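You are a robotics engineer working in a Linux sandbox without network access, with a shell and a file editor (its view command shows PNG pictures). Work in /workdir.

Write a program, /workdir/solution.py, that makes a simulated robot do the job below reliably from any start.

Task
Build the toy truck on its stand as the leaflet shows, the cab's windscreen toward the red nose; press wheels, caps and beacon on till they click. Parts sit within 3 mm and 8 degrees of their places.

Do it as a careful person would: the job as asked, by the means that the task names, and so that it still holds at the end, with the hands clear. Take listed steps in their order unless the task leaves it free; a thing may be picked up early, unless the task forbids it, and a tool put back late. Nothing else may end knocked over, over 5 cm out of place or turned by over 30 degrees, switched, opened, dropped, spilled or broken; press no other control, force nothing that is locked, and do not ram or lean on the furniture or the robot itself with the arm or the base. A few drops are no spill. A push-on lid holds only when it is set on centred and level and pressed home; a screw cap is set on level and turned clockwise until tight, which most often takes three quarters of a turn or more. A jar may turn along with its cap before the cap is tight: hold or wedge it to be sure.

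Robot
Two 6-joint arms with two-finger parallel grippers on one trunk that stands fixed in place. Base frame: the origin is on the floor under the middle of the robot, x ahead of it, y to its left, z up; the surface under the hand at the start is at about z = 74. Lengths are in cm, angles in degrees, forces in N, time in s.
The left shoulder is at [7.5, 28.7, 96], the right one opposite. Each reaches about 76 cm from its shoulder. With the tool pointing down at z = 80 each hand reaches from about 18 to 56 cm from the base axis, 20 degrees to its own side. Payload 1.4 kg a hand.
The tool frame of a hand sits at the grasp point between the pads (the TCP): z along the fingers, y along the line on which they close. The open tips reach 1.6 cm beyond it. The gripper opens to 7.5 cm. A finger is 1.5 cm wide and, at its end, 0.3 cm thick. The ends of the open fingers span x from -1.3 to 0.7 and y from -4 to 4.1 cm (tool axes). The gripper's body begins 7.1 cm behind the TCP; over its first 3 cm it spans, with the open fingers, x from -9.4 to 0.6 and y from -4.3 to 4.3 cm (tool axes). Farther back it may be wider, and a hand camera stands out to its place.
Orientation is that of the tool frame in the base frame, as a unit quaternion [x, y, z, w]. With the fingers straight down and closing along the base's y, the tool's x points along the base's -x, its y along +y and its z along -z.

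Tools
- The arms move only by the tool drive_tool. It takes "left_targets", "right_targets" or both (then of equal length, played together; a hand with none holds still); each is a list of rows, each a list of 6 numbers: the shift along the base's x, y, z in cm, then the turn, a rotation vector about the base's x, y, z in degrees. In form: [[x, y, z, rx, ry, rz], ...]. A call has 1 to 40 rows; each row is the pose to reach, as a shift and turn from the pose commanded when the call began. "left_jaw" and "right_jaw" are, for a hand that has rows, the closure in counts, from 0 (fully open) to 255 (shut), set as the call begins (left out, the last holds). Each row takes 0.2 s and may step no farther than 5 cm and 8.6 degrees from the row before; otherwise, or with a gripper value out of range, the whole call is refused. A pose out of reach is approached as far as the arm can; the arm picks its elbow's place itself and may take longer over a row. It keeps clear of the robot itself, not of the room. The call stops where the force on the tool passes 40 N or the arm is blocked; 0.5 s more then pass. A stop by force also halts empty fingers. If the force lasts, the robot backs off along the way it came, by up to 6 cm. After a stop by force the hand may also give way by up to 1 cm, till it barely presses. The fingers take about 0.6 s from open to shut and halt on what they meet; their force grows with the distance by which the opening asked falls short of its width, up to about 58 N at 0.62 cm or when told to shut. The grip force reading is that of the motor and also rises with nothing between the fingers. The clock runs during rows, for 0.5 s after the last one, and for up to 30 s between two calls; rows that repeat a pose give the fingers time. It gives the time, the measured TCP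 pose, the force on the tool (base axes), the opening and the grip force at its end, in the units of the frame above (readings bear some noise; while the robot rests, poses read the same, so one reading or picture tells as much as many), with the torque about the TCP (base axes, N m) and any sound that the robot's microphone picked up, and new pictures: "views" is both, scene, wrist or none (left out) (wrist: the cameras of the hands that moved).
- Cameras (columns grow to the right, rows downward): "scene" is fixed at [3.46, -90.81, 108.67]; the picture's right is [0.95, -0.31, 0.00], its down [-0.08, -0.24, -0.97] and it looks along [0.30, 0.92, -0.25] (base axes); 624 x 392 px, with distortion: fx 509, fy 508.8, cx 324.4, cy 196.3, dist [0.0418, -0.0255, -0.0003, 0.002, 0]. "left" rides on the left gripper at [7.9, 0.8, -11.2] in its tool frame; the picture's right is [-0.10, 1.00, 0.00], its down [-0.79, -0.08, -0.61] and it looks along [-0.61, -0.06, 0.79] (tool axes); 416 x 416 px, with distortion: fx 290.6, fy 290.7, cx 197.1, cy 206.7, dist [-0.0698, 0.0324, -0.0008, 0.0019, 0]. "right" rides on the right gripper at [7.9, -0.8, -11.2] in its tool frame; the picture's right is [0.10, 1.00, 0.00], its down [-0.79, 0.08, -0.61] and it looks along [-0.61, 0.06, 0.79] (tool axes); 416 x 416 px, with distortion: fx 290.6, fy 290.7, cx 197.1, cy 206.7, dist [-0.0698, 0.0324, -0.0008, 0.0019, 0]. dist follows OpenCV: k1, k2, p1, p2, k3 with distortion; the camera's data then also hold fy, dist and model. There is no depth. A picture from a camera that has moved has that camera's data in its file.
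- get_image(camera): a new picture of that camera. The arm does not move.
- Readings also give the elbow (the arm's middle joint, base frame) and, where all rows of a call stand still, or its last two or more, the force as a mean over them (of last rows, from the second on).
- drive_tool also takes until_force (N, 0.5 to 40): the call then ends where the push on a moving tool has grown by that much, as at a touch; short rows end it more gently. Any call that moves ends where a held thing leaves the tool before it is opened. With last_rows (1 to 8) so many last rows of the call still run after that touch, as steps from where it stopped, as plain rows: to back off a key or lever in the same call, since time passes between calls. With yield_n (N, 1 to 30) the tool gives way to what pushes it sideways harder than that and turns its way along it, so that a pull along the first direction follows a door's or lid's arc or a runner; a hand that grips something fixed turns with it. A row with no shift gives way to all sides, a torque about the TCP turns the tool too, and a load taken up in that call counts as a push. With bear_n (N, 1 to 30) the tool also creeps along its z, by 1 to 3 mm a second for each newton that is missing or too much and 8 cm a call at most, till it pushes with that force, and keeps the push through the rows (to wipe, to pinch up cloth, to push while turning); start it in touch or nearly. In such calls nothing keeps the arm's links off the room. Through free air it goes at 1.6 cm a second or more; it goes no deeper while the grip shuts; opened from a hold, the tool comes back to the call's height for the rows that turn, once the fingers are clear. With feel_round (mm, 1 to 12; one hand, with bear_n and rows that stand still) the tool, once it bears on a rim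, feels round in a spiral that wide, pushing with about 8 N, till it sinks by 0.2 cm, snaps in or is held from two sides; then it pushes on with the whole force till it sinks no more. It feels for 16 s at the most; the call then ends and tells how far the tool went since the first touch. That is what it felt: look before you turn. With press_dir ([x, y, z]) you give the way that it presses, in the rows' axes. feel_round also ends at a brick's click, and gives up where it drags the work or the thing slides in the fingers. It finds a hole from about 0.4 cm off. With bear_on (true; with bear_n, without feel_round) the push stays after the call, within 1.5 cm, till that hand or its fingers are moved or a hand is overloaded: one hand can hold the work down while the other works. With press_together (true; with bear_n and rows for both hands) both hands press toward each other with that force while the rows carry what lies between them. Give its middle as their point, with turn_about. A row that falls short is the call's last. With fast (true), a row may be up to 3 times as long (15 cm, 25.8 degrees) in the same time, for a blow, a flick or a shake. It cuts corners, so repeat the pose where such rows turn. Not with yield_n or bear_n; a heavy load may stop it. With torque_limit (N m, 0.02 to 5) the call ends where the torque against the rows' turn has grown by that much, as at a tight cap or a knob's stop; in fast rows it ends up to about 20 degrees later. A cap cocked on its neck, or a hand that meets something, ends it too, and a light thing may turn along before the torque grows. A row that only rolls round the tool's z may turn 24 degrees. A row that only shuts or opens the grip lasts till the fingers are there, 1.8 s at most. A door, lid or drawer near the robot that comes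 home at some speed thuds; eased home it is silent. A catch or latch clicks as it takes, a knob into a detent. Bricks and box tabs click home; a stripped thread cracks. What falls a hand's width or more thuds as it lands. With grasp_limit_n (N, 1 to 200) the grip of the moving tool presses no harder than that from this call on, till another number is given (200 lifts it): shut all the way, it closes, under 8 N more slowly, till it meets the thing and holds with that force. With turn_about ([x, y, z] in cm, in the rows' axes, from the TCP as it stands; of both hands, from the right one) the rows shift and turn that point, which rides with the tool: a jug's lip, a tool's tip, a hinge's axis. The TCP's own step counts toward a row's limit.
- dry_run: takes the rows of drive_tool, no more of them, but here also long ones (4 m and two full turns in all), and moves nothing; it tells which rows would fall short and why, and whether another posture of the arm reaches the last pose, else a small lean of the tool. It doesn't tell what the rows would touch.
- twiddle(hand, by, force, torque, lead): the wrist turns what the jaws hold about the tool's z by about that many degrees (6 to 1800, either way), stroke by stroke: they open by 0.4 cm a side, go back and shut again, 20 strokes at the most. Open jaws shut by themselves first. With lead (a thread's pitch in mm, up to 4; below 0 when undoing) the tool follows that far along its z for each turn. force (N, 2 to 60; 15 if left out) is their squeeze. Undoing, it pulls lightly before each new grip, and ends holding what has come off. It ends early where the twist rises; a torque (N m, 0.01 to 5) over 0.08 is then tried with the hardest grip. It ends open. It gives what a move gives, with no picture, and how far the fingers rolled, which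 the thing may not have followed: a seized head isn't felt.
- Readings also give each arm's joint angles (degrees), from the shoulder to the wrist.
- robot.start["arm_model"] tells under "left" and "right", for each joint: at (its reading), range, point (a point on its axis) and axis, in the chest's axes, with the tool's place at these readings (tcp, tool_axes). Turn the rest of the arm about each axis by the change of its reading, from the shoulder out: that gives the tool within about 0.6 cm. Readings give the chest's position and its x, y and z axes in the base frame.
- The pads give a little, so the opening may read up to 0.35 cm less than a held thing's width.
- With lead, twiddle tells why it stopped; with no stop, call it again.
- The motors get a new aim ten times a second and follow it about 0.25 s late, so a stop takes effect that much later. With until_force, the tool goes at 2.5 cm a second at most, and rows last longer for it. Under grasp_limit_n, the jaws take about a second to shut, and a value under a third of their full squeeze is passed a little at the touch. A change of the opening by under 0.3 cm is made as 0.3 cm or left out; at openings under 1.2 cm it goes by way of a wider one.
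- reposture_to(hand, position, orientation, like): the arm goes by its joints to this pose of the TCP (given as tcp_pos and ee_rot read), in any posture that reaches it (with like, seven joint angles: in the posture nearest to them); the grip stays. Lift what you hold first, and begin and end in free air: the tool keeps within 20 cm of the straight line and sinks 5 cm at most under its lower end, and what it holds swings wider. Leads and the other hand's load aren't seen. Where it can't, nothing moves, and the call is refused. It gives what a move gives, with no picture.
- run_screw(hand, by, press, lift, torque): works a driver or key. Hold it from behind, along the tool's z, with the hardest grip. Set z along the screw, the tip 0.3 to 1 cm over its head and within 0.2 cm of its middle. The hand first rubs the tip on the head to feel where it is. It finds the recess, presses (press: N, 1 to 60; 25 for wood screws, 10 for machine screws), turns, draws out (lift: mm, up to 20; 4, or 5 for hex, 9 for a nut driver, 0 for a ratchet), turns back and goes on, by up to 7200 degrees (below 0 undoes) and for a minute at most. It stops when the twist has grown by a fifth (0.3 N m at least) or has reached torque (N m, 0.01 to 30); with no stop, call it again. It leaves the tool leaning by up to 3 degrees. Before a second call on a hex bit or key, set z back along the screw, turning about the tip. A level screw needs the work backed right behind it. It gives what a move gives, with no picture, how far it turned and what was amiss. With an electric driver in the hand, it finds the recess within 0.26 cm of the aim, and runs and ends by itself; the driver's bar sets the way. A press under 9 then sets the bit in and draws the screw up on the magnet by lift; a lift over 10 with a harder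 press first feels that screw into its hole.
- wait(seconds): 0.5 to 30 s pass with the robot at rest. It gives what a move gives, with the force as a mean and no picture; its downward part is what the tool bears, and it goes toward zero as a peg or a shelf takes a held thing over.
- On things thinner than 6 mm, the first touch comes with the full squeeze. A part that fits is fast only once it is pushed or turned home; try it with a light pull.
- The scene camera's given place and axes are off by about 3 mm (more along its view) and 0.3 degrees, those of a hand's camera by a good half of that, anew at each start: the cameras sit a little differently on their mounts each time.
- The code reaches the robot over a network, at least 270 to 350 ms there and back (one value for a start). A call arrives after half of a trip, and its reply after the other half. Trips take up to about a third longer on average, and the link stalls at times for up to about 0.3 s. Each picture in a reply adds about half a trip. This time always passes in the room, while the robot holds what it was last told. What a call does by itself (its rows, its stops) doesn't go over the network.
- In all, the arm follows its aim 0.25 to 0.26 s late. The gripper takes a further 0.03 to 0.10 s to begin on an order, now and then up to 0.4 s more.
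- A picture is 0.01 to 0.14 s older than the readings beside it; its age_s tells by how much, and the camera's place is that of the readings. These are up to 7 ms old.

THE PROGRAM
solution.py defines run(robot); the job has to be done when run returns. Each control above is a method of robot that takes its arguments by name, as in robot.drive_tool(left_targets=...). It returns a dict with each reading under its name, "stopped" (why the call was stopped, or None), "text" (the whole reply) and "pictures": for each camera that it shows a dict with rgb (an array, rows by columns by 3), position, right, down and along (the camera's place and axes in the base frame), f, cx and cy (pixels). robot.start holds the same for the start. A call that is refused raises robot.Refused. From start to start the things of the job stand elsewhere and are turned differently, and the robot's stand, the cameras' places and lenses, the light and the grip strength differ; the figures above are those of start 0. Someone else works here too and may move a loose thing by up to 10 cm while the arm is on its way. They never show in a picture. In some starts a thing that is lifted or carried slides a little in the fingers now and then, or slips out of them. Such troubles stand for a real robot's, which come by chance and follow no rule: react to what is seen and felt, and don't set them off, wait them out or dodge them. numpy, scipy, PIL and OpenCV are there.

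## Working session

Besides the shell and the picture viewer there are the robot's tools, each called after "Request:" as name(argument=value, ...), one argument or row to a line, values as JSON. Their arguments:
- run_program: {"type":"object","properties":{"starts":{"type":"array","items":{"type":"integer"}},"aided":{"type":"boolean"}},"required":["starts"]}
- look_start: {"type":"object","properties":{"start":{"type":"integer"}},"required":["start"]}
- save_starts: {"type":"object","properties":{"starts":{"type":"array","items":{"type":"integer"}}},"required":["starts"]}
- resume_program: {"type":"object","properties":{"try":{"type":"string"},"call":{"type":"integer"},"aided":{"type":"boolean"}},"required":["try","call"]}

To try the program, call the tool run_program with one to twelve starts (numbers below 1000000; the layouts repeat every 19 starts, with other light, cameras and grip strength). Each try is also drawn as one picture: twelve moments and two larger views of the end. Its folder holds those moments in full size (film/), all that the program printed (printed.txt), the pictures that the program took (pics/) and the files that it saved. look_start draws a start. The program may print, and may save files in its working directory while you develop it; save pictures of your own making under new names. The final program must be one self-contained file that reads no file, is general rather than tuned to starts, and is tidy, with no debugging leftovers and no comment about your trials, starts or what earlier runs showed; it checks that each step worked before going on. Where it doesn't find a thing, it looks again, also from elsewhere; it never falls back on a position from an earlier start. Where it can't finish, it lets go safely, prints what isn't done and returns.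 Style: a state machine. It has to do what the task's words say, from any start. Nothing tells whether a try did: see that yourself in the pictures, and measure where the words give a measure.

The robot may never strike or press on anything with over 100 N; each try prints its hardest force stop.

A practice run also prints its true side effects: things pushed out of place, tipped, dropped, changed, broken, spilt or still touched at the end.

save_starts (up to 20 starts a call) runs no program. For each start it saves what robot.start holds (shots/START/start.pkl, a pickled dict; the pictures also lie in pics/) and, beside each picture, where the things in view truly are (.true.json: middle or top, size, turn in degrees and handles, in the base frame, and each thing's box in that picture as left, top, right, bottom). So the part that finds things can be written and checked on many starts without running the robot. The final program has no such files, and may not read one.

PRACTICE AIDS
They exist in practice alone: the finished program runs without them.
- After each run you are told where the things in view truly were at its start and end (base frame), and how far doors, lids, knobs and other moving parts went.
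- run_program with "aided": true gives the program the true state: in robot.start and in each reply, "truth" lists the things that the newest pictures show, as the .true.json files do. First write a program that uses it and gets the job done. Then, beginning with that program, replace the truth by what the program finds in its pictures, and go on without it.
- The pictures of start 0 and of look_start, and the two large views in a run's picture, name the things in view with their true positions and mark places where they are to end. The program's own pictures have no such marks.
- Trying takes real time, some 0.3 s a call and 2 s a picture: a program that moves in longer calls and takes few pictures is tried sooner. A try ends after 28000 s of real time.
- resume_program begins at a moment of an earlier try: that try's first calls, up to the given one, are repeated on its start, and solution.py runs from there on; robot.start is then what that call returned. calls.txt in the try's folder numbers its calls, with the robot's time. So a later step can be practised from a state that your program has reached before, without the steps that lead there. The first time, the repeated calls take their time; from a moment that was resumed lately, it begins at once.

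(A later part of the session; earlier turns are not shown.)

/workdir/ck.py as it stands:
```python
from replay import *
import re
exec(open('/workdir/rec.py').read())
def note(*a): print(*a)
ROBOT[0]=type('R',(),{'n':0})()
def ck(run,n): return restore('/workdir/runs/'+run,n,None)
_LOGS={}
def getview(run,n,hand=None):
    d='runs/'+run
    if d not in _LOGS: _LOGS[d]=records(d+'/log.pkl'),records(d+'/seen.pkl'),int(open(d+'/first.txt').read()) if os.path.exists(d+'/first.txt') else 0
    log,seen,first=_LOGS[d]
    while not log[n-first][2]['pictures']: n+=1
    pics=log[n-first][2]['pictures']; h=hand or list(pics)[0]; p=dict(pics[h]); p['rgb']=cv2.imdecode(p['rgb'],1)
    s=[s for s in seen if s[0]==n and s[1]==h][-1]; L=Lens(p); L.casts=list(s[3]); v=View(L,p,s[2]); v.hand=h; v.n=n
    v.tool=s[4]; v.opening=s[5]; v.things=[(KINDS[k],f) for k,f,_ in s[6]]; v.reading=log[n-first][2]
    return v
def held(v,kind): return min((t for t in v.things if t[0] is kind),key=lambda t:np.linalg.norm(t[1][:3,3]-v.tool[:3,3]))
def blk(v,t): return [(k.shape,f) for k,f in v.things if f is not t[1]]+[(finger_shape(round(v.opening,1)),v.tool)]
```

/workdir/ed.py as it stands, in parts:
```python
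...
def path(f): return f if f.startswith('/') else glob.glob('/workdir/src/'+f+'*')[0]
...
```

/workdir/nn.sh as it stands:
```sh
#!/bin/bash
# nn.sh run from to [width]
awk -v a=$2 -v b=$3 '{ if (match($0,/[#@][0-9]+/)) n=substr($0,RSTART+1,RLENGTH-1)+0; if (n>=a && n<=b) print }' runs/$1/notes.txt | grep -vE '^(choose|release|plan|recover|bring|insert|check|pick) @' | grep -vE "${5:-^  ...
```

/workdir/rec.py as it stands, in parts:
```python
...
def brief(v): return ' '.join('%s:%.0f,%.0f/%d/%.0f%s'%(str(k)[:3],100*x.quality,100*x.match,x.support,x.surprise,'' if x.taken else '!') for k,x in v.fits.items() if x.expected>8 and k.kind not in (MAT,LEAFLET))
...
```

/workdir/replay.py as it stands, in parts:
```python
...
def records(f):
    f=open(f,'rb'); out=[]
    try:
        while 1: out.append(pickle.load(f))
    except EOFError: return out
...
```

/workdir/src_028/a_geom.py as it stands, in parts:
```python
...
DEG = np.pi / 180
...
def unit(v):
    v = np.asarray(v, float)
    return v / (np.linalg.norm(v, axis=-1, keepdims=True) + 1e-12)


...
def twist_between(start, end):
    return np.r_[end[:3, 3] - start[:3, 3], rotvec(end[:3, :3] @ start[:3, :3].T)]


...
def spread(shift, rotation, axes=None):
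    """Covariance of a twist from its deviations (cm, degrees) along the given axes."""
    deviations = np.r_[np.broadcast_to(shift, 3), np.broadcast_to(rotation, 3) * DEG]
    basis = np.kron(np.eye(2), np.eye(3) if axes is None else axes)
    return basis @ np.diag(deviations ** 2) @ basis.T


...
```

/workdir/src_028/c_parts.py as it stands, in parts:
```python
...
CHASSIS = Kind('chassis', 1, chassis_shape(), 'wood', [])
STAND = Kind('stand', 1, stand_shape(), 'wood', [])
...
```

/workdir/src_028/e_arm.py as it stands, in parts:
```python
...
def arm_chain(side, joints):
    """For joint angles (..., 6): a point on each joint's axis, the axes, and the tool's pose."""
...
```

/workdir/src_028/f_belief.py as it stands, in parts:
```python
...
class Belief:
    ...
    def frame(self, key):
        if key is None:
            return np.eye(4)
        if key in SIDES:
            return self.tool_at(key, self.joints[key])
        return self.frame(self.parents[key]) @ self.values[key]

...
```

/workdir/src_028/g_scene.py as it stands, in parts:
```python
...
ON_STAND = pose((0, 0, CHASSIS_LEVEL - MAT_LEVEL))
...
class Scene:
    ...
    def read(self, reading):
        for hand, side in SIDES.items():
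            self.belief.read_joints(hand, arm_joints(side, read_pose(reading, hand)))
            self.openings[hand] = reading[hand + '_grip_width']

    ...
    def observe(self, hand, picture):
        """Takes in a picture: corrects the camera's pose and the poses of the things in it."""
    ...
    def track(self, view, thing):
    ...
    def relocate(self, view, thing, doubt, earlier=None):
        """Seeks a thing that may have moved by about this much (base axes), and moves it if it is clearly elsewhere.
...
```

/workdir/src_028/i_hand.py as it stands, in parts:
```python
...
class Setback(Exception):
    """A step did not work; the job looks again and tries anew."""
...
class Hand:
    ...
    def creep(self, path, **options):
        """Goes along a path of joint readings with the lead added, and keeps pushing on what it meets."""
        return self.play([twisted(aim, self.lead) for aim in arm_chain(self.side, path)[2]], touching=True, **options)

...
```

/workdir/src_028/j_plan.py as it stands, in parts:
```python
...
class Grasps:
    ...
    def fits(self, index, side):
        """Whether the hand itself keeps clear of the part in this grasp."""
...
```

```bash
cd /workdir && sed -n 331,700p src/g_scene.py; ./nn.sh 028_start71 203 219 200 XXXX
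```

```text
            fit.guess, fit.own = guess, own
            self.adopt(view, self.add(DECK, guess, own), fit)

    def find_leaflet(self, view):
        """Looks for the leaflet behind the mat; till it is found, a wide one is assumed."""
        def ends_there(frame):
            points = apply(frame, ACROSS_LEAFLET_ENDS)
            seen = view.sees(points.reshape(-1, 3), others).reshape(points.shape[:2])
            paper, rows = sample(view.share('bright'), view.project(points)), seen[:, :3].all(axis=1)
            return rows.sum() > 2 and paper[rows, 0].mean() > 0.6 and paper[:, 1:][seen[:, 1:]].mean() < 0.3

        wider_fingers = finger_shape(round(self.openings[view.hand] + 1, 1)), self.frame(view.hand)
        others, mat = self.blockers(view.hand) + [wider_fingers], self.frame(self.mat)
        doubt = spread([2, 2, 0.2], [1, 1, 4], mat[:3, :3])
        fits = [Fit(LEAFLET.shape, mat @ flat_pose(x, y, TABLE_LEVEL - MAT_LEVEL, 0), doubt, [view], others,
                    (12, 8, 4, 2, 1)) for x in np.arange(-10, 11, 2) for y in (13.5, 16)]
        fits = [fit for fit in fits if fit.quality > 0.65 and fit.support > 25 and fit.surprise < 12
                and np.linalg.eigvalsh(fit.covariance[:2, :2]).max() < 0.6 ** 2 and ends_there(fit.frame)]
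        if fits:
            best = max(fits, key=lambda fit: fit.support)
            self.leaflet = self.add(LEAFLET, best.frame, spread([0.7, 0.7, 0.2], [1.5, 1.5, 1.5]))
            self.leaflet.fitted = True

    def off_mat(self, points):
        """How far points lie outside the mat's outline; negative within it."""
        local = apply(inverse(self.frame(self.mat)), points)[..., :2]
        return np.maximum(np.array(MAT_BOX[::2]) - local, local - np.array(MAT_BOX[1::2])).max(axis=-1)

    def resting_guesses(self, view, kind, pixel, levels):
        """The poses in which a part could rest, on these levels or else on the mat or table, and show at this pixel."""
        edge = self.off_mat(view.on_level(pixel, MAT_LEVEL + 0.5))
        levels = levels or [level for level, fits in ((MAT_LEVEL, edge < 1), (TABLE_LEVEL, edge > -1)) if fits]
        for level in [DECK_LEVEL - 0.4] if kind is DECK else levels:
            for rest, height, yaws in kind.rests:
                for yaw in yaws:
                    rotation = turn(EZ, yaw) @ rest
                    anchor = rotation @ kind.anchor + (0.8 * height * EZ if kind.colour == 'bright' else 0)
                    yield pose(view.on_level(pixel, level + height + anchor[2]) - anchor, rotation)

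    def identify(self, view, kind, pixel, others, loose=False, tries=5, levels=()):
        """Fits of a part to the patch of its colour at this pixel, the likeliest first; a loose one may lean."""
        point, patch = view.on_level(pixel, MAT_LEVEL + 1), Patch(view, kind, pixel, others)
        guesses = sorted(self.resting_guesses(view, kind, pixel, levels),
                         key=lambda guess: -patch.overlap(guess) - (kind in SLEEVES and guess[2, 2] > 0.99))
        at_edge = abs(self.off_mat(point)) < kind.shape.radius + 0.5
        lever = carry(point - self.frame(self.mat)[:3, 3])
        doubt = lever @ self.belief.doubt(self.mat, (view.hand, 'camera')) @ lever.T
        fits = []
        for guess, tilt in product(guesses[:tries], (15,) if loose else (1.5, 15) if at_edge else (1.5,)):
            if patch.overlap(guess) > 0.3:
                own = spread([1, 1, 0.5 if loose or at_edge else 0.05], [tilt, tilt, 15])
                fit = Fit(kind.shape, guess, own + doubt, [view], others, (5, 3, 1.5, 0.9))
                fit.guess, fit.own = guess, own
                fit.merit = patch.rate(fit) - 0.01 * fit.surprise - 0.005 * tilt * (1 + (kind in SLEEVES))
                fits.append(fit)
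        return sorted(fits, key=lambda fit: -fit.merit)

    def intrudes(self, shape, frame, things):
        """Those of the things that a shape at this pose would be well inside of."""
        points = apply(frame, shape.cloud)
        return [thing for thing in things if thing is not self.mat and np.mean(
            thing.shape.distance(apply(inverse(self.frame(thing)), points)) < (-0.4 if thing.fitted else 0)) > 0.1]

    def discover(self, view, kinds, reach, keen=False):
        """Adds the parts of these kinds that the view shows within reach of the mat; if keen, in odd poses too."""
        if DECK in kinds and not self.of_kind(DECK):
            self.find_deck(view)
        for kind in kinds:
            others = self.blockers(view.hand)
            masks = [item for item in others if item[0] is not MAT.shape]
            for pixel, area in self.blobs(view, kind.colour, masks):
                point = view.on_level(pixel, MAT_LEVEL + 1)
                distance = np.linalg.norm(point - view.camera[:3, 3])
                size = area * (distance / view.lens.f) ** 2
                if distance > 42 or self.off_mat(point) > reach or not kind.sizes[0] < size < kind.sizes[1]:
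                    continue
                fits = self.identify(view, kind, pixel, others)[:1]
                if keen:
                    fits += self.identify(view, kind, pixel, others, loose=True)[:1]
                fit = next((fit for fit in fits if self.convincing(view, kind, fit, others)
                            and not self.intrudes(kind.shape, fit.frame, self.things)), None)
                if fit:
                    thing = self.add(kind, fit.guess, fit.own)
                    self.adopt(view, thing, fit)
                    for other in [other for other in self.things if not other.sure and other.shape.radius < kind.shape.radius]:
                        if self.intrudes(other.shape, self.frame(other), [thing]):
                            self.forget(other)
                    others = self.blockers(view.hand)
                elif fits and fits[0].merit > 0.8 and not keen:
                    self.hint(kind, fits[0].frame[:3, 3], fits[0].merit)

    def over_truck(self, point):
        return (np.abs(apply(inverse(self.frame(self.chassis)), point) - 5 * EZ) < [11, 6.5, 5]).all()

    def ridden_up(self):
        """The middle, in its own frame, of the edge of the chassis that has ridden up on a block of the stand; else None."""
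        edges = np.array([(0, 3.9, 0), (0, -3.9, 0), (9.3, 0, 0), (-9.3, 0, 0)])
        rises = apply(inverse(ON_STAND) @ self.belief.values[self.chassis], edges)[:, 2]
        return edges[rises.argmax()] if rises.max() > 0.22 else None

    def find_on_truck(self, view, kind):
        """Looks for a part that lies on the truck or on its rims. Tells whether it was found."""
        others = self.blockers(view.hand)
        fits = list((self.outlines_on_truck if kind.colour == 'bright' else self.colours_on_truck)(view, kind, others))
        if fits:
            best = max(fits, key=lambda fit: fit.merit)
            thing = self.add(kind, best.guess, best.own)
            thing.astray = True
            self.adopt(view, thing, best)
        return bool(fits)

    def colours_on_truck(self, view, kind, others):
        """Good fits of a part to the patches of its colour in front of the truck."""
        lead, unlike = self.frame(self.lead), [other.shape for other in (MAT, STAND, CHASSIS, *LOOSE_KINDS) if other is not kind]
        masks = [item for item in others if item[0] not in unlike]
        for pixel, area in self.blobs(view, kind.colour, masks):
            point = view.on_level(pixel, lead[2, 3] + 1)
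            size = area * (np.linalg.norm(point - view.camera[:3, 3]) / view.lens.f) ** 2
            if self.over_truck(point) and size > kind.sizes[0]:
                for fit in self.identify(view, kind, pixel, masks, loose=True, levels=[lead[2, 3] + 0.1, lead[2, 3] + 0.8]):
                    fitted = [thing for thing in self.things if thing.fitted]
                    if self.convincing(view, kind, fit, masks) and not self.intrudes(kind.shape, fit.frame, fitted):
                        yield fit

    def outlines_on_truck(self, view, kind, others):
        """Good fits of a pale part to the outlines on the truck that nothing known accounts for."""
        lead, rated = self.frame(self.lead), []
        grid = np.array(list(product(np.arange(-2.2, 2.3, 0.12), np.arange(-2.6, 2.7, 0.12), (0, 0.5)[:1 + (kind is BATTERY)])))
        slopes, own = view.strange_slopes(others), spread([0.3, 0.3, 0.1 + 0.1 * (kind is BATTERY)], [8, 8, 12])
        for along, (rest, height, yaws) in product((-6.6, -2.2, 2.2, 6.6), kind.rests):
            middle = np.array([along, 0, height])
            places = apply(lead, grid + middle)
            gaps = np.min([shape.distance(apply(inverse(frame), places)) for shape, frame in others], axis=0)
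            places = places[(gaps > 0.8 * kind.shape.half.min()) & view.sees(places, others)]
            for yaw in yaws:
                frame = lead @ pose(middle, turn(EZ, yaw) @ rest)
                edges = Edges(view, kind.shape, frame, 0)
                if len(places) and len(edges.points) > 20:
                    shares = edges.outlined(slopes, view.project(places) - view.project(frame[:3, 3]))
                    rated.append((shares.max(), pose(places[shares.argmax()], frame[:3, :3])))
        for share, guess in sorted(rated, key=lambda item: -item[0])[:6]:
            fit = Fit(kind.shape, guess, own, [view], others, (2.5, 1.5, 0.9))
            shading = Patch(view, kind, view.project(fit.frame[:3, 3]), []).shading(fit.frame) if kind in SLEEVES else 0.6
            fit.guess, fit.own, fit.merit = guess, own, share + fit.quality + fit.match + shading - 0.6
            if fit.support > 10 and fit.merit > 1.68:
                yield fit

    @staticmethod
    def convincing(view, kind, fit, others):
        shown = view.sees(apply(fit.frame, kind.shape.cloud), [item for item in others if item[0] is not MAT.shape]).mean()
        edges = max(fit.quality, fit.match - 0.25) + 2 * fit.bonus if kind in SLEEVES else fit.quality
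        return (edges > (0.35 if kind in (CAP, BEACON) else 0.5) and fit.overlap > 0.6 and fit.support > 6 and fit.surprise < 25
                and shown > (0.6 if kind is DECK or fit.merit > 1.45 and fit.support > 20 else 0.8))

    def adopt(self, view, thing, fit):
        """Begins a thing's estimate anew from a fit."""
        self.belief.put(thing, fit.guess, fit.own)
        thing.sure = thing.ends_known = False
        fit.taken, view.fits[thing] = True, fit
        self.accept(view, thing, fit)

    def review(self, view, thing):
        """Weighs the tracked pose of a loose part against fresh fits. Tells whether it stood."""
        kind, tracked = thing.kind, view.fits.get(thing)
        others, pixel = self.blockers(view.hand, thing), view.project(apply(self.frame(thing), kind.anchor))
        fits = self.identify(view, kind, pixel, others) + self.identify(view, kind, pixel, others, loose=True, tries=2)
        if thing.astray and kind.colour != 'bright' and self.over_truck(self.frame(thing)[:3, 3]) and not (tracked and tracked.taken):
            fits += self.colours_on_truck(view, kind, others)
        fresh = max(fits, key=lambda fit: fit.merit, default=None)
        if tracked and tracked.taken and (not fresh or thing.kind.apart(fresh.frame, tracked.frame) < 0.35
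                                          or Patch(view, kind, pixel, others).rate(tracked) > fresh.merit - 0.07):
            return True
        if fresh and self.convincing(view, kind, fresh, others):
            self.adopt(view, thing, fresh)
        return False

    def relocate(self, view, thing, doubt, earlier=None):
        """Seeks a thing that may have moved by about this much (base axes), and moves it if it is clearly elsewhere.

        A held thing has moved only downward, and if the new pose suits this view far better than an earlier one.
        """
        guess, others, tracked = self.frame(thing), self.blockers(view.hand, thing), view.fits.get(thing)
        twists = np.random.default_rng(0).multivariate_normal(np.zeros(6), doubt, 16) * (np.arange(16) > 0)[:, None]
        wide = doubt + self.belief.doubt(thing, (view.hand, 'camera'))
        fits = [Fit(thing.shape, guess, wide, [view], others, (6, 3, 1.5, 0.9), twisted(guess, twist)) for twist in twists]
        fit = max(fits, key=lambda fit: fit.support * (fit.match + fit.quality) * np.exp(-0.01 * fit.surprise))
        before = tracked.quality + tracked.match if tracked and tracked.surprise < 12 else 0.7
        fit.taken = fit.quality + fit.match > max(before + 0.22, 1.1) and fit.support > 6 and fit.surprise < 25
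        if fit.taken and earlier:
            earlier.camera = view.camera
            trials = [Fit(thing.shape, frame, spread(0.01, 0.1), [shown], others, (1.2,))
                      for shown in (view, earlier) for frame in (fit.frame, guess)]
            slide = fit.frame[:3, 3] - guess[:3, 3]
            fit.taken = (np.dot([1, -1, -1, 1], [trial.quality + trial.match for trial in trials]) > 0.5
                         and slide[2] < 0.25 and fit.match > tracked.match + 0.2 * np.linalg.norm(slide))
        if fit.taken:
            axes = np.kron(np.eye(2), self.frame(self.belief.parents[thing])[:3, :3])
            self.belief.loosen(thing, axes.T @ doubt @ axes)
            self.accept(view, thing, fit)
            view.fits[thing] = fit
        return fit.taken

    def settle(self, thing):
        """A part that is nearly in one of its resting poses is in that pose."""
        frame, kind = self.frame(thing), thing.kind
        if kind is DECK:
            return
        for rest, height, _ in kind.rests:
            up = unit(frame[2, :3] * ([1, 1, 0] if abs(rest[2, 2]) < 0.5 else EZ) + 1e-9) if kind.spun else rest[2]
            level = height + (MAT_LEVEL if self.off_mat(frame[:3, 3]) < 0 else TABLE_LEVEL)
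            settled = pose((*frame[:2, 3], level), swing(frame[:3, :3] @ up, EZ) @ frame[:3, :3])
            change, sureness = twist_between(frame, settled), np.diag([0, 0, 0.03 ** -2, (0.7 * DEG) ** -2, (0.7 * DEG) ** -2, 0])
            if change @ np.linalg.solve(self.belief.doubt(thing, None) + spread(0.06, 7 / kind.shape.radius), change) < 12:
                self.belief.absorb(thing, None, np.eye(4), settled, sureness, np.zeros(6), alone=True)
                return

    def filling(self, view, thing, frame):
        """How much of a part at this pose shows its colours; None if too little of it would be in sight."""
        points = apply(frame, thing.shape.cloud[::3])
        shown = view.sees(points, self.blockers(view.hand, thing))
        if shown.mean() < 0.25 or np.linalg.norm(frame[:3, 3] - view.camera[:3, 3]) > 26:
            return None
        pixels = view.project(points[shown])[None]
        return np.max([sample(view.share(colour), pixels)[0] for colour in thing.kind.colours], axis=0).mean()

    def shows_post(self, view, top, without):
        """Whether the view shows the bare end of a post at this point; None if it cannot tell."""
        points = top - np.array([0.15, 0.3, 0.45])[:, None] * EZ
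        others = [item for item in self.blockers(view.hand, without) if item[0] is not CHASSIS.shape]
        if not view.sees(points, others).all() or np.linalg.norm(top - view.camera[:3, 3]) > 26:
            return None
        shifts = np.array(list(product((-2, 0, 2), repeat=2)))
        return bool(sample(view.share('wood'), view.project(points) + shifts[:, None]).mean(axis=1).max() > 0.6)

    def hole_reversed(self, view, thing):
        """Whether the view shows a round part's hole at the other end than believed; None if it cannot tell."""
        frame = self.frame(thing)
        facing = unit(view.camera[:3, 3] - frame[:3, 3]) @ frame[:3, 2]
        middles = np.r_[[(0, 0)], circle(0.1, count=6), circle(0.2, count=10)]
        spots = middles[:, None] + np.r_[circle(0.08, count=10), circle(0.42, count=10)]
        points = apply(frame, np.dstack([spots, np.full(spots.shape[:2], np.sign(facing) * thing.shape.half[2])]))
        if abs(facing) < 0.4 or not view.sees(points[0], self.blockers(view.hand, thing)).all():
            return None
        light = sample(view.smooth, view.project(points)).max(axis=2)
        darkest = (light[:, :10].mean(axis=1) / (np.percentile(light[:, 10:], 25, axis=1) + 1e-6)).min()
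        if darkest < (0.6 if self.holder(thing) else 0.88):
            return bool(facing > 0)
        closed = not self.holder(thing) and darkest > (0.93 if abs(facing) > 0.55 else 0.97)
        return bool(facing < 0) if closed else None

    def windows_reversed(self, view, thing):
        """Whether the view shows the cab's windows toward the other end than believed; None if it cannot tell."""
        others, votes = self.blockers(view.hand, thing), 0
        for sense, frame in ((1, self.frame(thing)), (-1, self.frame(thing) @ HALF_TURNS[CAB])):
            points, normals = apply(frame, WINDOWS[:, :3]), WINDOWS[:, 3:] @ frame[:3, :3].T
            shown = ((unit(view.camera[:3, 3] - points) * normals).sum(axis=1) > 0.2) & view.sees(points, others)
            votes += sense * (2 * sample(view.share('orange'), view.project(points)[None])[0] - 1) @ shown
        return bool(votes > 0) if abs(votes) > 2 else None

    def axle_reversed(self, view, thing):
        """Whether the view shows a motor's axle on the other face than believed; from the side, its outline has told."""
        frame = self.frame(thing)
        facing = unit(view.camera[:3, 3] - apply(frame, (AXLE_X, 0, 0))) @ frame[:3, 2]
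        points = apply(frame, [(along, 0, 0.95 * np.sign(facing)) for along in (AXLE_X, 0.9, 0.4)])
        if abs(facing) < 0.33:
            return False
        hub, *face = sample(view.share('yellow'), view.project(points)[None])[0]
        if min(face) < 0.5 or 0.3 < hub < 0.7 or not view.sees(points, self.blockers(view.hand, thing)).all():
            return None
        return bool((hub > 0.5) == (facing > 0))

    def check_ends(self, view, thing):
        """Turns a part's estimate round if the view shows it the other way round. Tells whether it did."""
        if thing.kind not in HALF_TURNS:
            return False
        wrong = {CAB: self.windows_reversed, MOTOR: self.axle_reversed}.get(thing.kind, self.hole_reversed)(view, thing)
        thing.ends_known = thing.ends_known or wrong is not None
        if wrong:
            self.belief.values[thing] = self.belief.values[thing] @ HALF_TURNS[thing.kind]
        return bool(wrong)

    def grasp(self, hand, thing, axis):
        """The fingers have shut on a part: that centres it and turns this axis of it across them."""
        self.belief.hand_over(thing, hand)
        held = self.belief.values[thing]
        axis = unit(held[1, :3] * [1, 1, 0]) if thing.kind.spun and abs(axis[2]) < 0.5 else axis
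        held = pose(held[:3, 3] * [1, 0, 1], swing(held[:3, :3] @ axis, EY) @ held[:3, :3])
        self.belief.values[thing] = held
        self.belief.loosen(thing, spread([0.06, 1, 0.03], [20, 1.5, 20]))
        self.belief.absorb(thing, hand, np.eye(4), held, np.diag([0, 0.02 ** -2, 0, (0.5 * DEG) ** -2, 0, (0.5 * DEG) ** -2]),
                           np.zeros(6), alone=True)
 #203 r whe:66,95/37/1 spa:84,96/56/0 bea:82,98/83/0 cap:57,93/40/2
 #204 r whe:55,95/30/0 spa:88,99/60/0 bea:82,99/76/0 cap:66,82/20/1 cap:68,99/17/0
 I jaws #206 4.06 56.6 
 #207 r whe:60,97/29/1 spa:90,99/61/0 bea:84,99/68/0 cap:64,79/17/1 cap:88,100/9/0
 #208 r whe:66,97/39/0 spa:87,98/61/1 spa:87,98/36/0 cap:69,99/33/0 cap:19,49/3/0!
 #209 r cha:9,28/6/9! sta:71,92/24/2 mot:18,34/17/8! mot:17,39/3/3! whe:54,97/31/0
 relocate #209 motor cha:9,28/6/9! sta:71,92/24/2 mot:61,88/74/3 mot:17,39/3/3! whe:54,97/31/0
 SETBACK @209 bring: the motor may have left its place
put_down @210 wheel right
 #211 r whe:65,97/38/0 cab:89,100/10/1 spa:89,98/63/0 bea:38,100/5/0! cap:70,85/16/2 cap:65,96/46/1
 I adv #212 off [-32.77 -6.95 -20.03] ang 89.6 F [1. 2. -2.] w 4.06 
 #214 r whe:72,98/44/6 spa:83,97/58/0 spa:85,93/31/0 bea:84,100/89/0 cap:68,98/48/1 cap:19,72/3/0!
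 #215 r cha:57,83/61/2 sta:57,91/23/2 mot:60,87/72/5 mot:53,84/40/1 mot:51,66/41/3 mot:19,73/1/0! whe:51,96/9/0
 I verdict #215 motor False 0.81850505
 #216 r cha:41,72/56/1 sta:64,78/28/1 mot:63,83/75/1 mot:51,80/46/2 mot:55,69/6/1 dec:83,100/14/0 whe:78,97/24/1
 I verdict #216 motor False 0.76874644
 SETBACK @216 check: the motor does not sit in its place
study @217 motor right
 #218 r cha:57,84/88/6 sta:54,90/35/0 mot:36,60/20/2! mot:63,75/60/1 mot:64,88/53/2 whe:45,87/16/0 mot:63,76/78/1
 move motor right w 1.86 cost 3.9 z [-0.3 0.34 -0.89] [-0. 0.34 -0.94] from [50.3 -4.1 78.4] to [50.4 -4. 78.2] seat
 #219 r cha:53,77/67/7 sta:60,89/45/1 mot:55,75/70/5 mot:72,98/63/1 mot:42,83/12/1 dec:76,93/84/4 cap:50,66/8/1
```

```bash
cd /workdir && export OMP_NUM_THREADS=1 OPENBLAS_NUM_THREADS=1 && ls runs/028_start71/ck | sort -n | sed -n 25,45p | tr '\n' ' '; cat > t109.py <<'E'
from ck import *
job,state=ck('028_start71',208); print(state)
log=records('runs/028_start71/log.pkl')
sc=job.scene; r=dict(log[209][2]); p=dict(r['pictures']['right']); p['rgb']=cv2.imdecode(p['rgb'],1)
sc.read(r); v=sc.observe('right',p)
print(brief(v), v.fits[sc.chassis].expected, unit(v.camera[:3,3]-sc.frame(sc.chassis)[:3,3]))
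before=sc.frame(sc.chassis)
print(twist_between(ON_STAND,sc.belief.values[sc.chassis])/[1,1,1,DEG,DEG,DEG])
print(sc.relocate(v,sc.chassis,spread([0.2,0.2,0.1],[2,1,2])),brief(v),twist_between(before,sc.frame(sc.chassis))/[1,1,1,DEG,DEG,DEG])
sc.track(v,job.seat.base.thing); print(brief(v))
for n in (189,196,215,218):
    vv=getview('028_start71',n); print(vv.n,[ (k.name,f[:3,3]) for k,f in vv.things if k in (CHASSIS,STAND)])
E
python3 t109.py; ./nn.sh 028_start71 180 200 200 XXXX; python3 show.py 028_start71 2 1.5 - 209 +209
```

```text
116.pkl 117.pkl 122.pkl 125.pkl 131.pkl 135.pkl 136.pkl 144.pkl 146.pkl 154.pkl 156.pkl 162.pkl 166.pkl 167.pkl 174.pkl 175.pkl 182.pkl 188.pkl 190.pkl 197.pkl 201.pkl bring
  #0 r cha:9,28/6/9! sta:71,92/24/2 mot:18,34/17/8! mot:17,39/3/3! whe:55,97/31/0
cha:9,28/6/9! sta:71,92/24/2 mot:18,34/17/8! mot:17,39/3/3! whe:55,97/31/0 72.45687648397873 [-0.24  0.15  0.96]
[-0.02 -0.03  0.02 -0.01  0.09  0.46]
  relocate #0 chassis cha:45,77/37/1 sta:71,92/24/2 mot:18,34/17/8! mot:17,39/3/3! whe:55,97/31/0
True cha:45,77/37/1 sta:71,92/24/2 mot:18,34/17/8! mot:17,39/3/3! whe:55,97/31/0 [ 0.08 -0.02  0.03 -0.34  0.44  0.26]
cha:45,77/37/1 sta:71,92/24/2 mot:38,54/36/20! mot:17,39/3/3! whe:55,97/31/0
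190 [('stand', array([47.75, -8.19, 77.09])), ('chassis', array([47.7 , -8.19, 77.12]))]
196 [('stand', array([47.76, -8.19, 77.09])), ('chassis', array([47.71, -8.19, 77.12]))]
215 [('stand', array([47.78, -8.2 , 77.09])), ('chassis', array([47.72, -8.2 , 77.12]))]
218 [('stand', array([47.78, -8.2 , 77.09])), ('chassis', array([47.73, -8.2 , 77.12]))]
 #180 r cha:59,86/72/1 sta:81,98/24/1 mot:39,82/13/0 mot:64,72/38/3 mot:66,98/57/0 whe:23,58/6/0!
 I adv #180 off [-0.03 -0.01 0.13] ang 0.6 F [-1. 1. 5.] w 4.06 
 I in #180 off [-0.03 -0.01 0.13] ang 0.6 F [-1. 1. 5.] w 4.06 
 #182 r cha:62,88/71/1 sta:78,98/25/1 mot:52,86/30/1 mot:61,64/25/0 mot:38,69/5/1! mot:71,94/60/1 whe:61,96/22/0
 I verdict #182 wheel True 0.7485766
 I sits wheel #182 off [-0.01 0.02 0.18] ang 1.5 F [-1. 3. 0.] w 4.77 
squeeze @182 wheel right
 #183 r cha:51,88/101/1 sta:62,86/31/1 mot:46,75/43/1 mot:53,79/60/0 whe:50,74/26/2 cab:77,92/32/2 cap:75,91/12/0
 #184 r cha:52,85/88/1 sta:56,73/22/1 mot:42,67/40/1 mot:48,76/53/1 whe:46,77/23/0 cab:89,98/17/1
 I jaws #186 3.81 57.2 heard: snap
 #188 r cha:51,88/107/1 sta:63,90/25/1 mot:49,72/45/1 mot:56,83/63/1 whe:44,62/18/0 cab:81,97/41/1 bat:13,98/1/0! cap:69,95/32/0
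 I verdict #188 wheel True 0.8183573
 I sits wheel #188 off [0.01 -0.01 0.01] ang 0.4 F [-0. 1. 1.] w 4.90 
study @188 wheel right
 #190 l cha:21,46/2/0! sta:68,99/13/0 dec:77,92/63/0 whe:69,90/30/0 cap:81,100/28/0
 move wheel right w 4.2 cost 4.8 z [0.58 0.4 -0.71] [-0. 0.71 -0.71] from [45.5 18.7 75.9] to [32.2 -35.3 77.3] rest
 #192 r whe:71,92/35/1
 #193 r whe:73,89/36/1
 I jaws #195 4.06 57.4 
 #196 r whe:66,80/27/0
 #197 r whe:65,81/34/0
put_down @197 wheel right
 #198 r sta:51,90/5/2! whe:51,68/24/0 cab:62,84/125/5 spa:92,100/68/0 bea:47,55/4/0! cap:67,87/44/1
```

View /workdir/v/a.png

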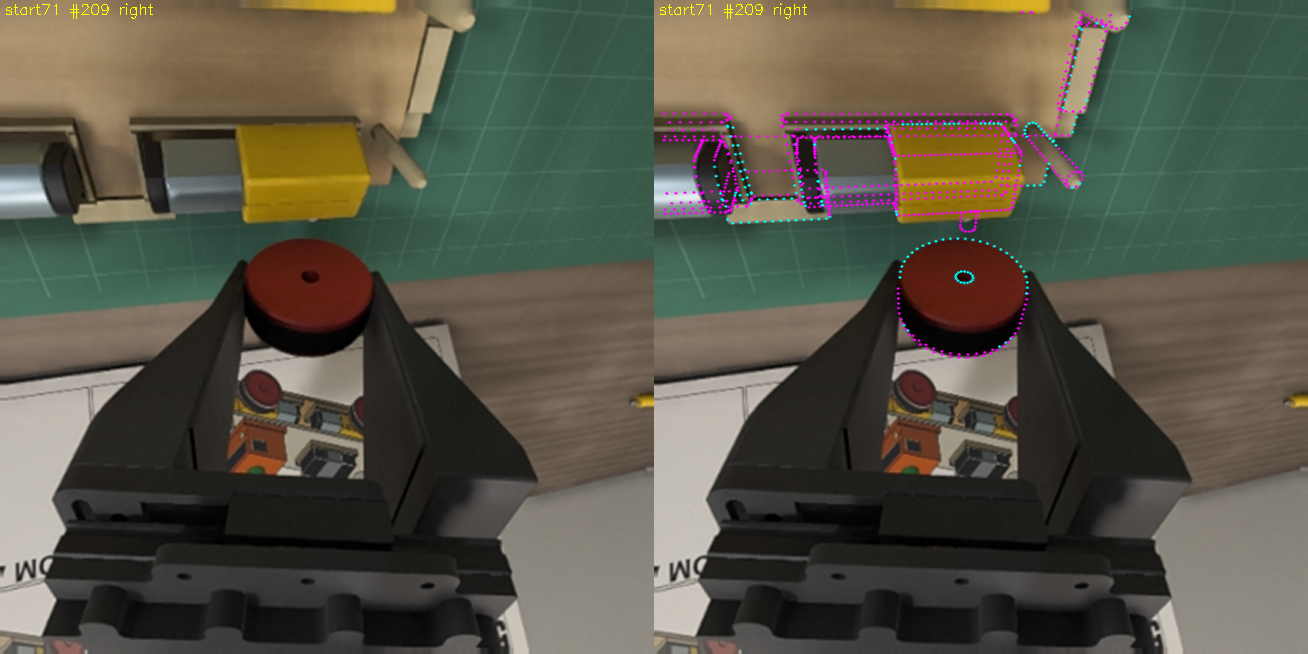

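```bash
cd /workdir && grep -B3 "may have left" runs/02*/notes.txt | grep -v "^--" | cut -c1-210 | grep -v " I " | tail -24; echo; ./nn.sh 028_start69 228 240 150 | head -30; ./nn.sh 028_start70 405 440 150 | head -40
```

```text
runs/020_start9/notes.txt-  #432 r cha:53,86/56/1 sta:85,94/15/0 mot:52,81/18/1 mot:61,94/14/1 mot:9,24/5/0! whe:79,98/12/0 whe:62,88/26/0
runs/020_start9/notes.txt:  SETBACK @432 bring: the motor may have left its place
runs/020_start9/notes.txt-  #444 r cha:40,78/63/1 sta:52,76/26/0 mot:32,89/15/1 mot:71,98/28/1 mot:39,84/20/0 whe:56,87/19/0 whe:61,86/34/1 spa:84,95/62/0 spa:77,83/48/0 cap:72,94/35/0
runs/020_start9/notes.txt-bring @444 wheel right
runs/020_start9/notes.txt-  #445 r cha:53,84/53/3 sta:81,98/11/2 mot:67,81/12/0 mot:62,92/18/2 mot:6,15/4/0! whe:95,100/7/0 whe:54,85/27/0
runs/020_start9/notes.txt:  SETBACK @445 bring: the motor may have left its place
runs/021_start25/notes.txt-bring @698 beacon left
runs/021_start25/notes.txt-  #699 l dec:66,94/104/4 sta:59,80/40/0 cha:35,66/46/3 cab:32,45/22/3! mot:80,97/33/0 mot:80,98/35/0 mot:66,93/35/1 mot:40,51/9/0! bat:77,91/29/1 whe:79,94/12/0 whe:52,71/23/0 whe:36,
runs/021_start25/notes.txt-  relocate #699 cab dec:66,94/104/4 sta:59,80/40/0 cha:35,66/46/3 cab:55,80/95/11 mot:80,97/33/0 mot:80,98/35/0 mot:66,93/35/1 mot:40,51/9/0! bat:77,91/29/1 whe:79,94/12/0 whe:52,71/2
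runs/021_start25/notes.txt:  SETBACK @699 bring: the cab may have left its place
runs/021_start27/notes.txt-insert @339 wheel right
runs/021_start27/notes.txt-  #340 r cha:73,91/45/1 sta:62,89/8/1 mot:67,91/33/1 mot:28,34/12/0! whe:56,85/9/0 whe:53,93/11/0 dec:49,77/46/3 cab:82,95/27/1
runs/021_start27/notes.txt-  relocate #340 motor cha:73,91/45/1 sta:62,89/8/1 mot:67,91/33/1 mot:68,93/35/3 whe:56,85/9/0 whe:53,93/11/0 dec:49,77/46/3 cab:82,95/27/1
runs/021_start27/notes.txt:  SETBACK @340 insert: the motor may have left its place
runs/023_start30/notes.txt-  #231 r cha:58,89/74/0 sta:87,96/24/0 mot:56,79/34/2 mot:51,73/12/0 mot:21,42/16/8! whe:29,92/6/0 whe:88,100/9/0
runs/023_start30/notes.txt-  relocate #231 motor cha:58,89/74/0 sta:87,96/24/0 mot:56,79/34/2 mot:51,73/12/0 mot:74,95/58/2 whe:29,92/6/0 whe:88,100/9/0
runs/023_start30/notes.txt:  SETBACK @231 insert: the motor may have left its place
runs/025_start85/notes.txt-check @274 wheel right
runs/025_start85/notes.txt-  relocate #274 motor cha:14,27/24/6! sta:42,60/15/1 mot:32,38/14/4! mot:24,51/12/6! mot:61,92/31/12 mot:68,84/35/5 whe:24,51/13/10! whe:30,35/4/1! dec:48,66/33/0 whe:47,62/4/0!
runs/025_start85/notes.txt:  SETBACK @274 check: the motor may have left its place
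runs/028_start71/notes.txt-bring @208 wheel right
runs/028_start71/notes.txt-  #209 r cha:9,28/6/9! sta:71,92/24/2 mot:18,34/17/8! mot:17,39/3/3! whe:54,97/31/0
runs/028_start71/notes.txt-  relocate #209 motor cha:9,28/6/9! sta:71,92/24/2 mot:61,88/74/3 mot:17,39/3/3! whe:54,97/31/0
runs/028_start71/notes.txt:  SETBACK @209 bring: the motor may have left its place

 I adv #228 off [0.03 0.18 0.94] ang 0.2 F [-2. -2. 4.] w 4.08 
 I adv #229 off [-0.24 0.28 1.54] ang 0.2 F [-2. 0. 4.] w 4.08 
 I mouth wheel #232 off [0.1 -0.06 1.18] ang 0.0 F [-3. -1. 6.] w 4.08 
 I adv #233 off [0.23 0.04 0.93] ang 2.3 F [-1. 0. 5.] w 4.08 
 I adv #234 off [-0.02 0.08 1.5] ang 0.2 F [-2. -2. 4.] w 4.08 
 I mouth wheel #237 off [-0.08 0.03 1.21] ang 0.3 F [-2. -1. 5.] w 4.08 
 I adv #238 off [0.07 0.01 0.77] ang 1.7 F [-2. -1. 4.] w 4.08 
 I adv #239 off [-0.26 0.4 1.7] ang 0.2 F [2. 1. -4.] w 4.08 
 SETBACK @239 insert: the wheel does not go in
put_down @240 wheel left
 relocate #407 cap dec:35,75/54/0 sta:63,84/39/0 cha:27,70/38/1 mot:59,74/21/0 mot:73,93/36/0 mot:70,93/35/1 whe:58,68/10/1 whe:63,78/25/0 whe:74,86/2
 I mouth cap #409 off [0.07 -0.07 1.02] ang 0.2 F [1. -3. 1.] w 1.16 
 I adv #410 off [-0.01 0.01 0.85] ang 1.3 F [1. -4. 3.] w 1.16 
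 I adv #411 off [0.08 -0.1 1.04] ang 0.4 F [1. 0. -1.] w 1.16 
 I mouth cap #415 off [-0.05 0.04 1.15] ang 0.3 F [1. 2. -0.] w 1.16 
 I adv #416 off [-0.13 0.1 0.85] ang 1.2 F [2. -0. 3.] w 1.16 
 I adv #417 off [-0. -0.13 1.05] ang 0.1 F [-0. 6. -0.] w 1.16 
 I mouth cap #420 off [-0.06 -0.11 1.07] ang 0.1 F [-1. 2. 1.] w 1.16 
 I adv #421 off [-0.08 -0. 0.83] ang 1.4 F [1. 4. 2.] w 1.16 
 I adv #422 off [0.07 -0.13 0.98] ang 0.3 F [0. 4. -1.] w 1.16 
 I mouth cap #427 off [-0.03 0.15 1.2] ang 0.1 F [1. -0. 2.] w 1.16 
 I adv #428 off [-0.1 0.13 0.82] ang 1.3 F [1. 2. 4.] w 1.16 
 I adv #429 off [-0.01 -0.12 1.2] ang 0.3 F [-1. 7. -2.] w 1.16 
 I mouth cap #432 off [0.05 0.02 1.18] ang 0.1 F [-0. -2. 1.] w 1.16 
 I adv #433 off [0.04 -0.02 0.78] ang 1.0 F [2. -4. 4.] w 1.16 
 I adv #434 off [0.17 -0.17 0.99] ang 0.3 F [0. 7. -3.] w 1.16 
 I mouth cap #438 off [-0.12 -0.02 1.17] ang 0.2 F [-0. -2. 1.] w 1.16 
 I adv #439 off [-0.28 -0.09 0.84] ang 1.7 F [0. 1. 3.] w 1.16 
 I adv #440 off [-0.06 -0.23 0.98] ang 0.3 F [-0. 6. -2.] w 1.16 
 SETBACK @440 insert: the cap does not go in
```

```bash
cd /workdir && grep SETBACK runs/028_start*/notes.txt runs/025_start*/notes.txt | sed 's/runs\///; s/notes.txt: *SETBACK//' | cut -c1-120
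```

```text
028_start104/ @220 squeeze: no room to press the part home
028_start63/ @48 put_down: the motor slipped out of the fingers
028_start63/ @314 study: the spacer is not to be seen clearly
028_start63/ @401 put_down: the cap slipped out of the fingers
028_start67/ @448 study: the cap is not to be seen clearly
028_start69/ @239 insert: the wheel does not go in
028_start69/ @501 insert: the cap did not click
028_start70/ @440 insert: the cap does not go in
028_start71/ @209 bring: the motor may have left its place
028_start71/ @216 check: the motor does not sit in its place
028_start71/ @223 pick: the fingers missed the motor
028_start71/ @488 insert: the cap did not click
028_start75/ @342 study: the spacer is not to be seen clearly
028_start75/ @445 study: the battery is not to be seen clearly
028_start75/ @457 study: the battery is not to be seen clearly
025_start38/ @447 study: the cap is not to be seen clearly
025_start40/ @320 pick: the left hand was held up
025_start42/ @425 bring: the cap is the wrong way round
025_start43/ @497 study: the cap is not to be seen clearly
025_start43/ @549 study: the battery is not to be seen clearly
025_start43/ @602 check: the cab does not sit in its place
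025_start43/ @617 study: the cab is not to be seen clearly
025_start45/ @420 insert: the cap did not click
025_start52/ @56 plan: no way to take the motor
025_start52/ @268 study: the wheel is not to be seen clearly
025_start52/ @315 study: the wheel is not to be seen clearly
025_start85/ @185 check: the motor does not sit in its place
025_start85/ @265 squeeze: no room to press the part home
025_start85/ @274 check: the motor may have left its place
```

```bash
cd /workdir && ./p.sh <<'E'
sub('i_hand','''        if not self.creep(path, **options):
            raise Setback('the %s hand was held up' % self.name)
        miss = twist_between(*arm_chain(self.side, np.array([self.joints, path[-1]]))[2])
''','''        reached = self.creep(path, **options)
        miss = twist_between(*arm_chain(self.side, np.array([self.joints, path[-1]]))[2])
        if not reached or np.linalg.norm(miss[:3]) > 1.4:
            raise Setback('the %s hand was held up' % self.name)
''')
sub('k_job','''        """Makes sure in the last picture that the thing which is to take the part is still in its own seat."""
        base, view = self.seat.base, self.hand.view
        fit = view.fits.get(base.thing)
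''','''        """Makes sure in the last picture that the thing which is to take the part is still in its own seat.

        A picture that does not show the truck itself where it is believed to be cannot tell.
        """
        base, view = self.seat.base, self.hand.view
        fit, truck = view.fits.get(base.thing), view.fits.get(self.scene.lead)
        if truck and truck.expected > 40 and truck.quality < 0.2:
            return
''')
E
cat src/a_geom.py src/b_shapes.py
```

```text
"""Builds the toy truck on its stand, step by step as the leaflet shows.

Lengths are in cm, angles in radians unless a name says degrees, and poses are 4 x 4 matrices.
"""
from contextlib import suppress
from functools import lru_cache
from itertools import product

import cv2
import numpy as np
from scipy.optimize import least_squares
from scipy.spatial import ConvexHull, cKDTree
from scipy.spatial.transform import Rotation

# ---------------------------------------------------------------- geometry

DEG = np.pi / 180
EX, EY, EZ = np.eye(3)


def unit(v):
    v = np.asarray(v, float)
    return v / (np.linalg.norm(v, axis=-1, keepdims=True) + 1e-12)


def turn(axis, angle=1.0):
    """Rotation matrix of the rotation vector axis * angle."""
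    return cv2.Rodrigues(np.asarray(axis, float) * angle)[0]


def rotvec(matrix):
    sine = np.array([matrix[2, 1] - matrix[1, 2], matrix[0, 2] - matrix[2, 0], matrix[1, 0] - matrix[0, 1]]) / 2
    size, cosine = np.sqrt(sine @ sine), (matrix[0, 0] + matrix[1, 1] + matrix[2, 2] - 1) / 2
    if cosine < -0.9:
        return Rotation.from_matrix(matrix).as_rotvec()
    return sine * np.arctan2(size, cosine) / max(size, 1e-12)


def pose(position=(0, 0, 0), rotation=None):
    result = np.eye(4)
    result[:3, 3] = position
    if rotation is not None:
        result[:3, :3] = rotation
    return result


def flat_pose(x, y, z, yaw):
    return pose((x, y, z), turn(EZ, yaw))


def yaw_of(frame):
    return np.arctan2(frame[1, 0], frame[0, 0])


def inverse(frame):
    return pose(-frame[:3, :3].T @ frame[:3, 3], frame[:3, :3].T)


def apply(frame, points):
    return np.asarray(points, float) @ frame[:3, :3].T + frame[:3, 3]


def shifted(frame, offset):
    return pose(frame[:3, 3] + offset, frame[:3, :3])


def twisted(frame, twist):
    """The frame shifted by twist[:3] and turned about its origin by twist[3:], in base axes."""
    return pose(frame[:3, 3] + twist[:3], turn(twist[3:]) @ frame[:3, :3])


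def twist_between(start, end):
    return np.r_[end[:3, 3] - start[:3, 3], rotvec(end[:3, :3] @ start[:3, :3].T)]


def about(point, rotation):
    """The motion that turns space about a point."""
    return pose(point - rotation @ point, rotation)


def swing(source, target):
    """The least rotation that takes one direction into another."""
    axis = np.cross(source, target)
    angle = np.arctan2(np.linalg.norm(axis), np.dot(source, target))
    if np.linalg.norm(axis) < 1e-9:
        axis = np.cross(source, np.eye(3)[np.argmin(np.abs(source))])
    return turn(unit(axis), angle)


def axes_from(y_axis, z_axis):
    """Rotation with the given y axis and a z axis as near as may be to the given one."""
    y_axis = unit(y_axis)
    x_axis = unit(np.cross(y_axis, z_axis))
    return np.column_stack([x_axis, y_axis, np.cross(x_axis, y_axis)])


def angle_between(a, b):
    return np.arccos(np.clip(np.dot(unit(a), unit(b)), -1, 1))


def spread(shift, rotation, axes=None):
    """Covariance of a twist from its deviations (cm, degrees) along the given axes."""
    deviations = np.r_[np.broadcast_to(shift, 3), np.broadcast_to(rotation, 3) * DEG]
    basis = np.kron(np.eye(2), np.eye(3) if axes is None else axes)
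    return basis @ np.diag(deviations ** 2) @ basis.T


def ramp(value, zero, one):
    return np.clip((value - zero) / (one - zero), 0, 1)


# ---------------------------------------------------------------- shapes

COLOURS = ['any', 'mat', 'wood', 'red', 'orange', 'yellow', 'blue', 'green', 'white', 'bright', 'grey', 'black']


class Solid:
    """A convex prism: an outline in x and y that runs from low to high in z.

    high may give a height for each corner, which makes the top slope.
    """

    def __init__(self, outline, low, high, colour, top=None, smooth=False, frame=None, taper=1.0):
        outline = np.asarray(outline, float)
        middle = outline.mean(axis=0)
        count = len(outline)
        frame = np.eye(4) if frame is None else frame
        lower = np.c_[outline, np.full(count, low)]
        upper = np.c_[middle + (outline - middle) * taper, np.broadcast_to(high, count)]
        self.corners = apply(frame, np.r_[lower, upper])
        lower, upper = self.corners[:count], self.corners[count:]
        sides = unit(np.cross(np.roll(lower, -1, axis=0) - lower, upper - lower))
        roof = unit(np.cross(upper[1] - upper[0], upper[2] - upper[0]))
        normals = np.r_[sides, [-frame[:3, 2], roof]]
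        anchors = np.r_[lower, [lower[0], upper[0]]]
        self.planes = np.c_[normals, -(normals * anchors).sum(axis=1)]
        self.colours = [colour] * (count + 1) + [top or colour]
        self.edges = []
        for i in range(count):
            j = (i + 1) % count
            self.edges += [(lower[i], lower[j], i, count, True), (upper[j], upper[i], i, count + 1, True),
                           (lower[j], upper[j], i, j, not smooth)]

    def top(self, frame, x, y, grow):
        """The height of the solid at this pose over each point of the floor; 0 beside it."""
        normals = self.planes[:, :3] @ frame[:3, :3].T
        offsets = self.planes[:, 3] - normals @ frame[:3, 3] - grow * np.hypot(normals[:, 0], normals[:, 1])
        rise = np.where(np.abs(normals[:, 2]) < 1e-4, 1e-4, normals[:, 2])
        heights = -(x[..., None] * normals[:, 0] + y[..., None] * normals[:, 1] + offsets) / rise
        top, bottom = heights[..., rise > 0].min(axis=-1), heights[..., rise < 0].max(axis=-1)
        return np.where(top >= bottom, top, 0)


def rectangle(x_low, x_high, y_low, y_high):
    (x0, x1), (y0, y1) = sorted((x_low, x_high)), sorted((y_low, y_high))
    return np.array([[x0, y0], [x1, y0], [x1, y1], [x0, y1]], float)


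def circle(radius, x=0.0, y=0.0, count=24):
    angles = (np.arange(count) + 0.5) * 2 * np.pi / count
    reach = radius * (1 + (np.pi / count) ** 2 / 3)
    return np.c_[x + reach * np.cos(angles), y + reach * np.sin(angles)]


def box(x_low, x_high, y_low, y_high, z_low, z_high, colour, **options):
    return Solid(rectangle(x_low, x_high, y_low, y_high), z_low, z_high, colour, **options)


def cylinder(radius, low, high, colour, x=0.0, y=0.0, count=24, **options):
    return Solid(circle(radius, x, y, count), low, high, colour, smooth=True, **options)


def fence(x_low, x_high, y_low, y_high, wall, height, colour):
    """Four low walls whose outer faces form the given rectangle."""
    (x0, x1), (y0, y1) = sorted((x_low, x_high)), sorted((y_low, y_high))
    return [box(x0, x1, y0, y0 + wall, 0, height, colour), box(x0, x1, y1 - wall, y1, 0, height, colour),
            box(x0, x0 + wall, y0, y1, 0, height, colour), box(x1 - wall, x1, y0, y1, 0, height, colour)]


def patch(outline, height, colour, ground, frame=None):
    """A flat mark of one colour on a face of another."""
    frame = np.eye(4) if frame is None else frame
    return apply(frame, np.c_[outline, np.full(len(outline), height)]), frame[:3, 2], colour, ground


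class Shape:
    """A rigid thing of solids and marks, with points along the edges that a camera can find.

    Each point has a tangent and, for the faces to its left and right, a normal and a colour.
    Solids given as plain take up room and hide things, but their edges are not sought.
    """

    def __init__(self, solids, marks=(), plain=(), step=0.2, creases=True):
        self.solids = list(solids) + list(plain)
        self.corners = np.concatenate([solid.corners for solid in self.solids])
        self.planes = np.concatenate([solid.planes for solid in self.solids])
        self.first_plane = np.cumsum([0] + [len(solid.planes) for solid in self.solids[:-1]])
        self.middle, self.half = (self.corners.min(axis=0) + self.corners.max(axis=0)) / 2, np.ptp(self.corners, axis=0) / 2
        self.radius = np.linalg.norm(self.corners - self.middle, axis=1).max()
        lines = [(a, b, solid.planes[left, :3], solid.planes[right, :3], solid.colours[left],
                  solid.colours[right], sharp and (creases or solid.colours[left] != solid.colours[right]))
                 for solid in solids for a, b, left, right, sharp in solid.edges]
        solid_lines = len(lines)
        for outline, normal, colour, ground in marks:
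            lines += [(a, b, normal, normal, colour, ground, True)
                      for a, b in zip(outline, np.roll(outline, -1, axis=0))]
        rows = []
        for index, (a, b, left, right, left_colour, right_colour, sharp) in enumerate(lines):
            length = np.linalg.norm(b - a)
            count = max(1, int(round(length / step)))
            for share in (np.arange(count) + 0.5) / count:
                rows.append([*(a + share * (b - a)), *((b - a) / length), *left, *right,
                             COLOURS.index(left_colour), COLOURS.index(right_colour), sharp,
                             length / count / step, index >= solid_lines])
        rows = self.without_seams(np.array(rows, float).reshape(-1, 17))
        self.points, self.tangents, self.left, self.right = (rows[:, i:i + 3] for i in (0, 3, 6, 9))
        self.colours = rows[:, 12:14].astype(int)
        self.sharp = rows[:, 14] > 0
        self.weights = np.minimum(rows[:, 15], 1)
        self.telling = rows[:, 16] > 0
        cloud = np.r_[self.corners, self.points]
        self.cloud = cloud[np.unique(np.round(cloud / 0.22), axis=0, return_index=True)[1]]

    def without_seams(self, rows):
        """Drops edge points that are buried or lie in a plain joint; a half buried edge becomes a flat line."""
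        points, tangents, marked = rows[:, :3], rows[:, 3:6], rows[:, 16] > 0
        bare, flush = [], []
        colours = np.array([COLOURS.index(solid.colours[0]) for solid in self.solids])
        for normals, sense in ((rows[:, 6:9], 1), (rows[:, 9:12], -1)):
            inward = 0.03 * sense * np.cross(normals, tangents)
            bare.append(self.distance(points + inward + 0.01 * normals) > 0)
            beyond = self.distances(points - inward - 0.01 * normals)
            flush.append((beyond.min(axis=1) < 0) & (colours[beyond.argmin(axis=1)] == rows[:, 12])
                         & (self.distance(points - inward + 0.01 * normals) > 0))
        seam = ((bare[0] & flush[0]) | (bare[1] & flush[1])) & (bare[0] != bare[1])
        only_left, only_right = bare[0] & ~bare[1] & ~marked, bare[1] & ~bare[0] & ~marked
        rows[only_left, 9:12], rows[only_left, 13] = rows[only_left, 6:9], 0
        rows[only_right, 6:9], rows[only_right, 12] = rows[only_right, 9:12], 0
        return rows[(bare[0] | bare[1]) & (marked | ~seam)]

    def hides(self, eye, points, grow=0.0, short=0.06):
        """Which of the points (own frame) lie in or behind this shape, seen from the eye."""
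        start = self.planes[:, :3] @ eye + self.planes[:, 3] - grow
        rays = points - eye
        rate = rays @ self.planes[:, :3].T
        crossing = -start / np.where(np.abs(rate) < 1e-9, 1e-9, rate)
        entry = np.maximum.reduceat(np.where(rate < 0, crossing, 0), self.first_plane, axis=1)
        leave = np.minimum.reduceat(np.where(rate >= 0, crossing, 9), self.first_plane, axis=1)
        limit = 1 - short / np.linalg.norm(rays, axis=1)
        return (entry < np.minimum(leave, limit[:, None])).any(axis=1)

    def distances(self, points):
        """A lower bound of each point's distance from each solid, negative inside it."""
        return np.maximum.reduceat(points @ self.planes[:, :3].T + self.planes[:, 3], self.first_plane, axis=1)

    def distance(self, points):
        return self.distances(points).min(axis=1)

    def near(self, points, margin):
        """Those of the points that lie within a margin of the shape's bounding box."""
        return points[(np.abs(points - self.middle) < self.half + margin).all(axis=1)]
```

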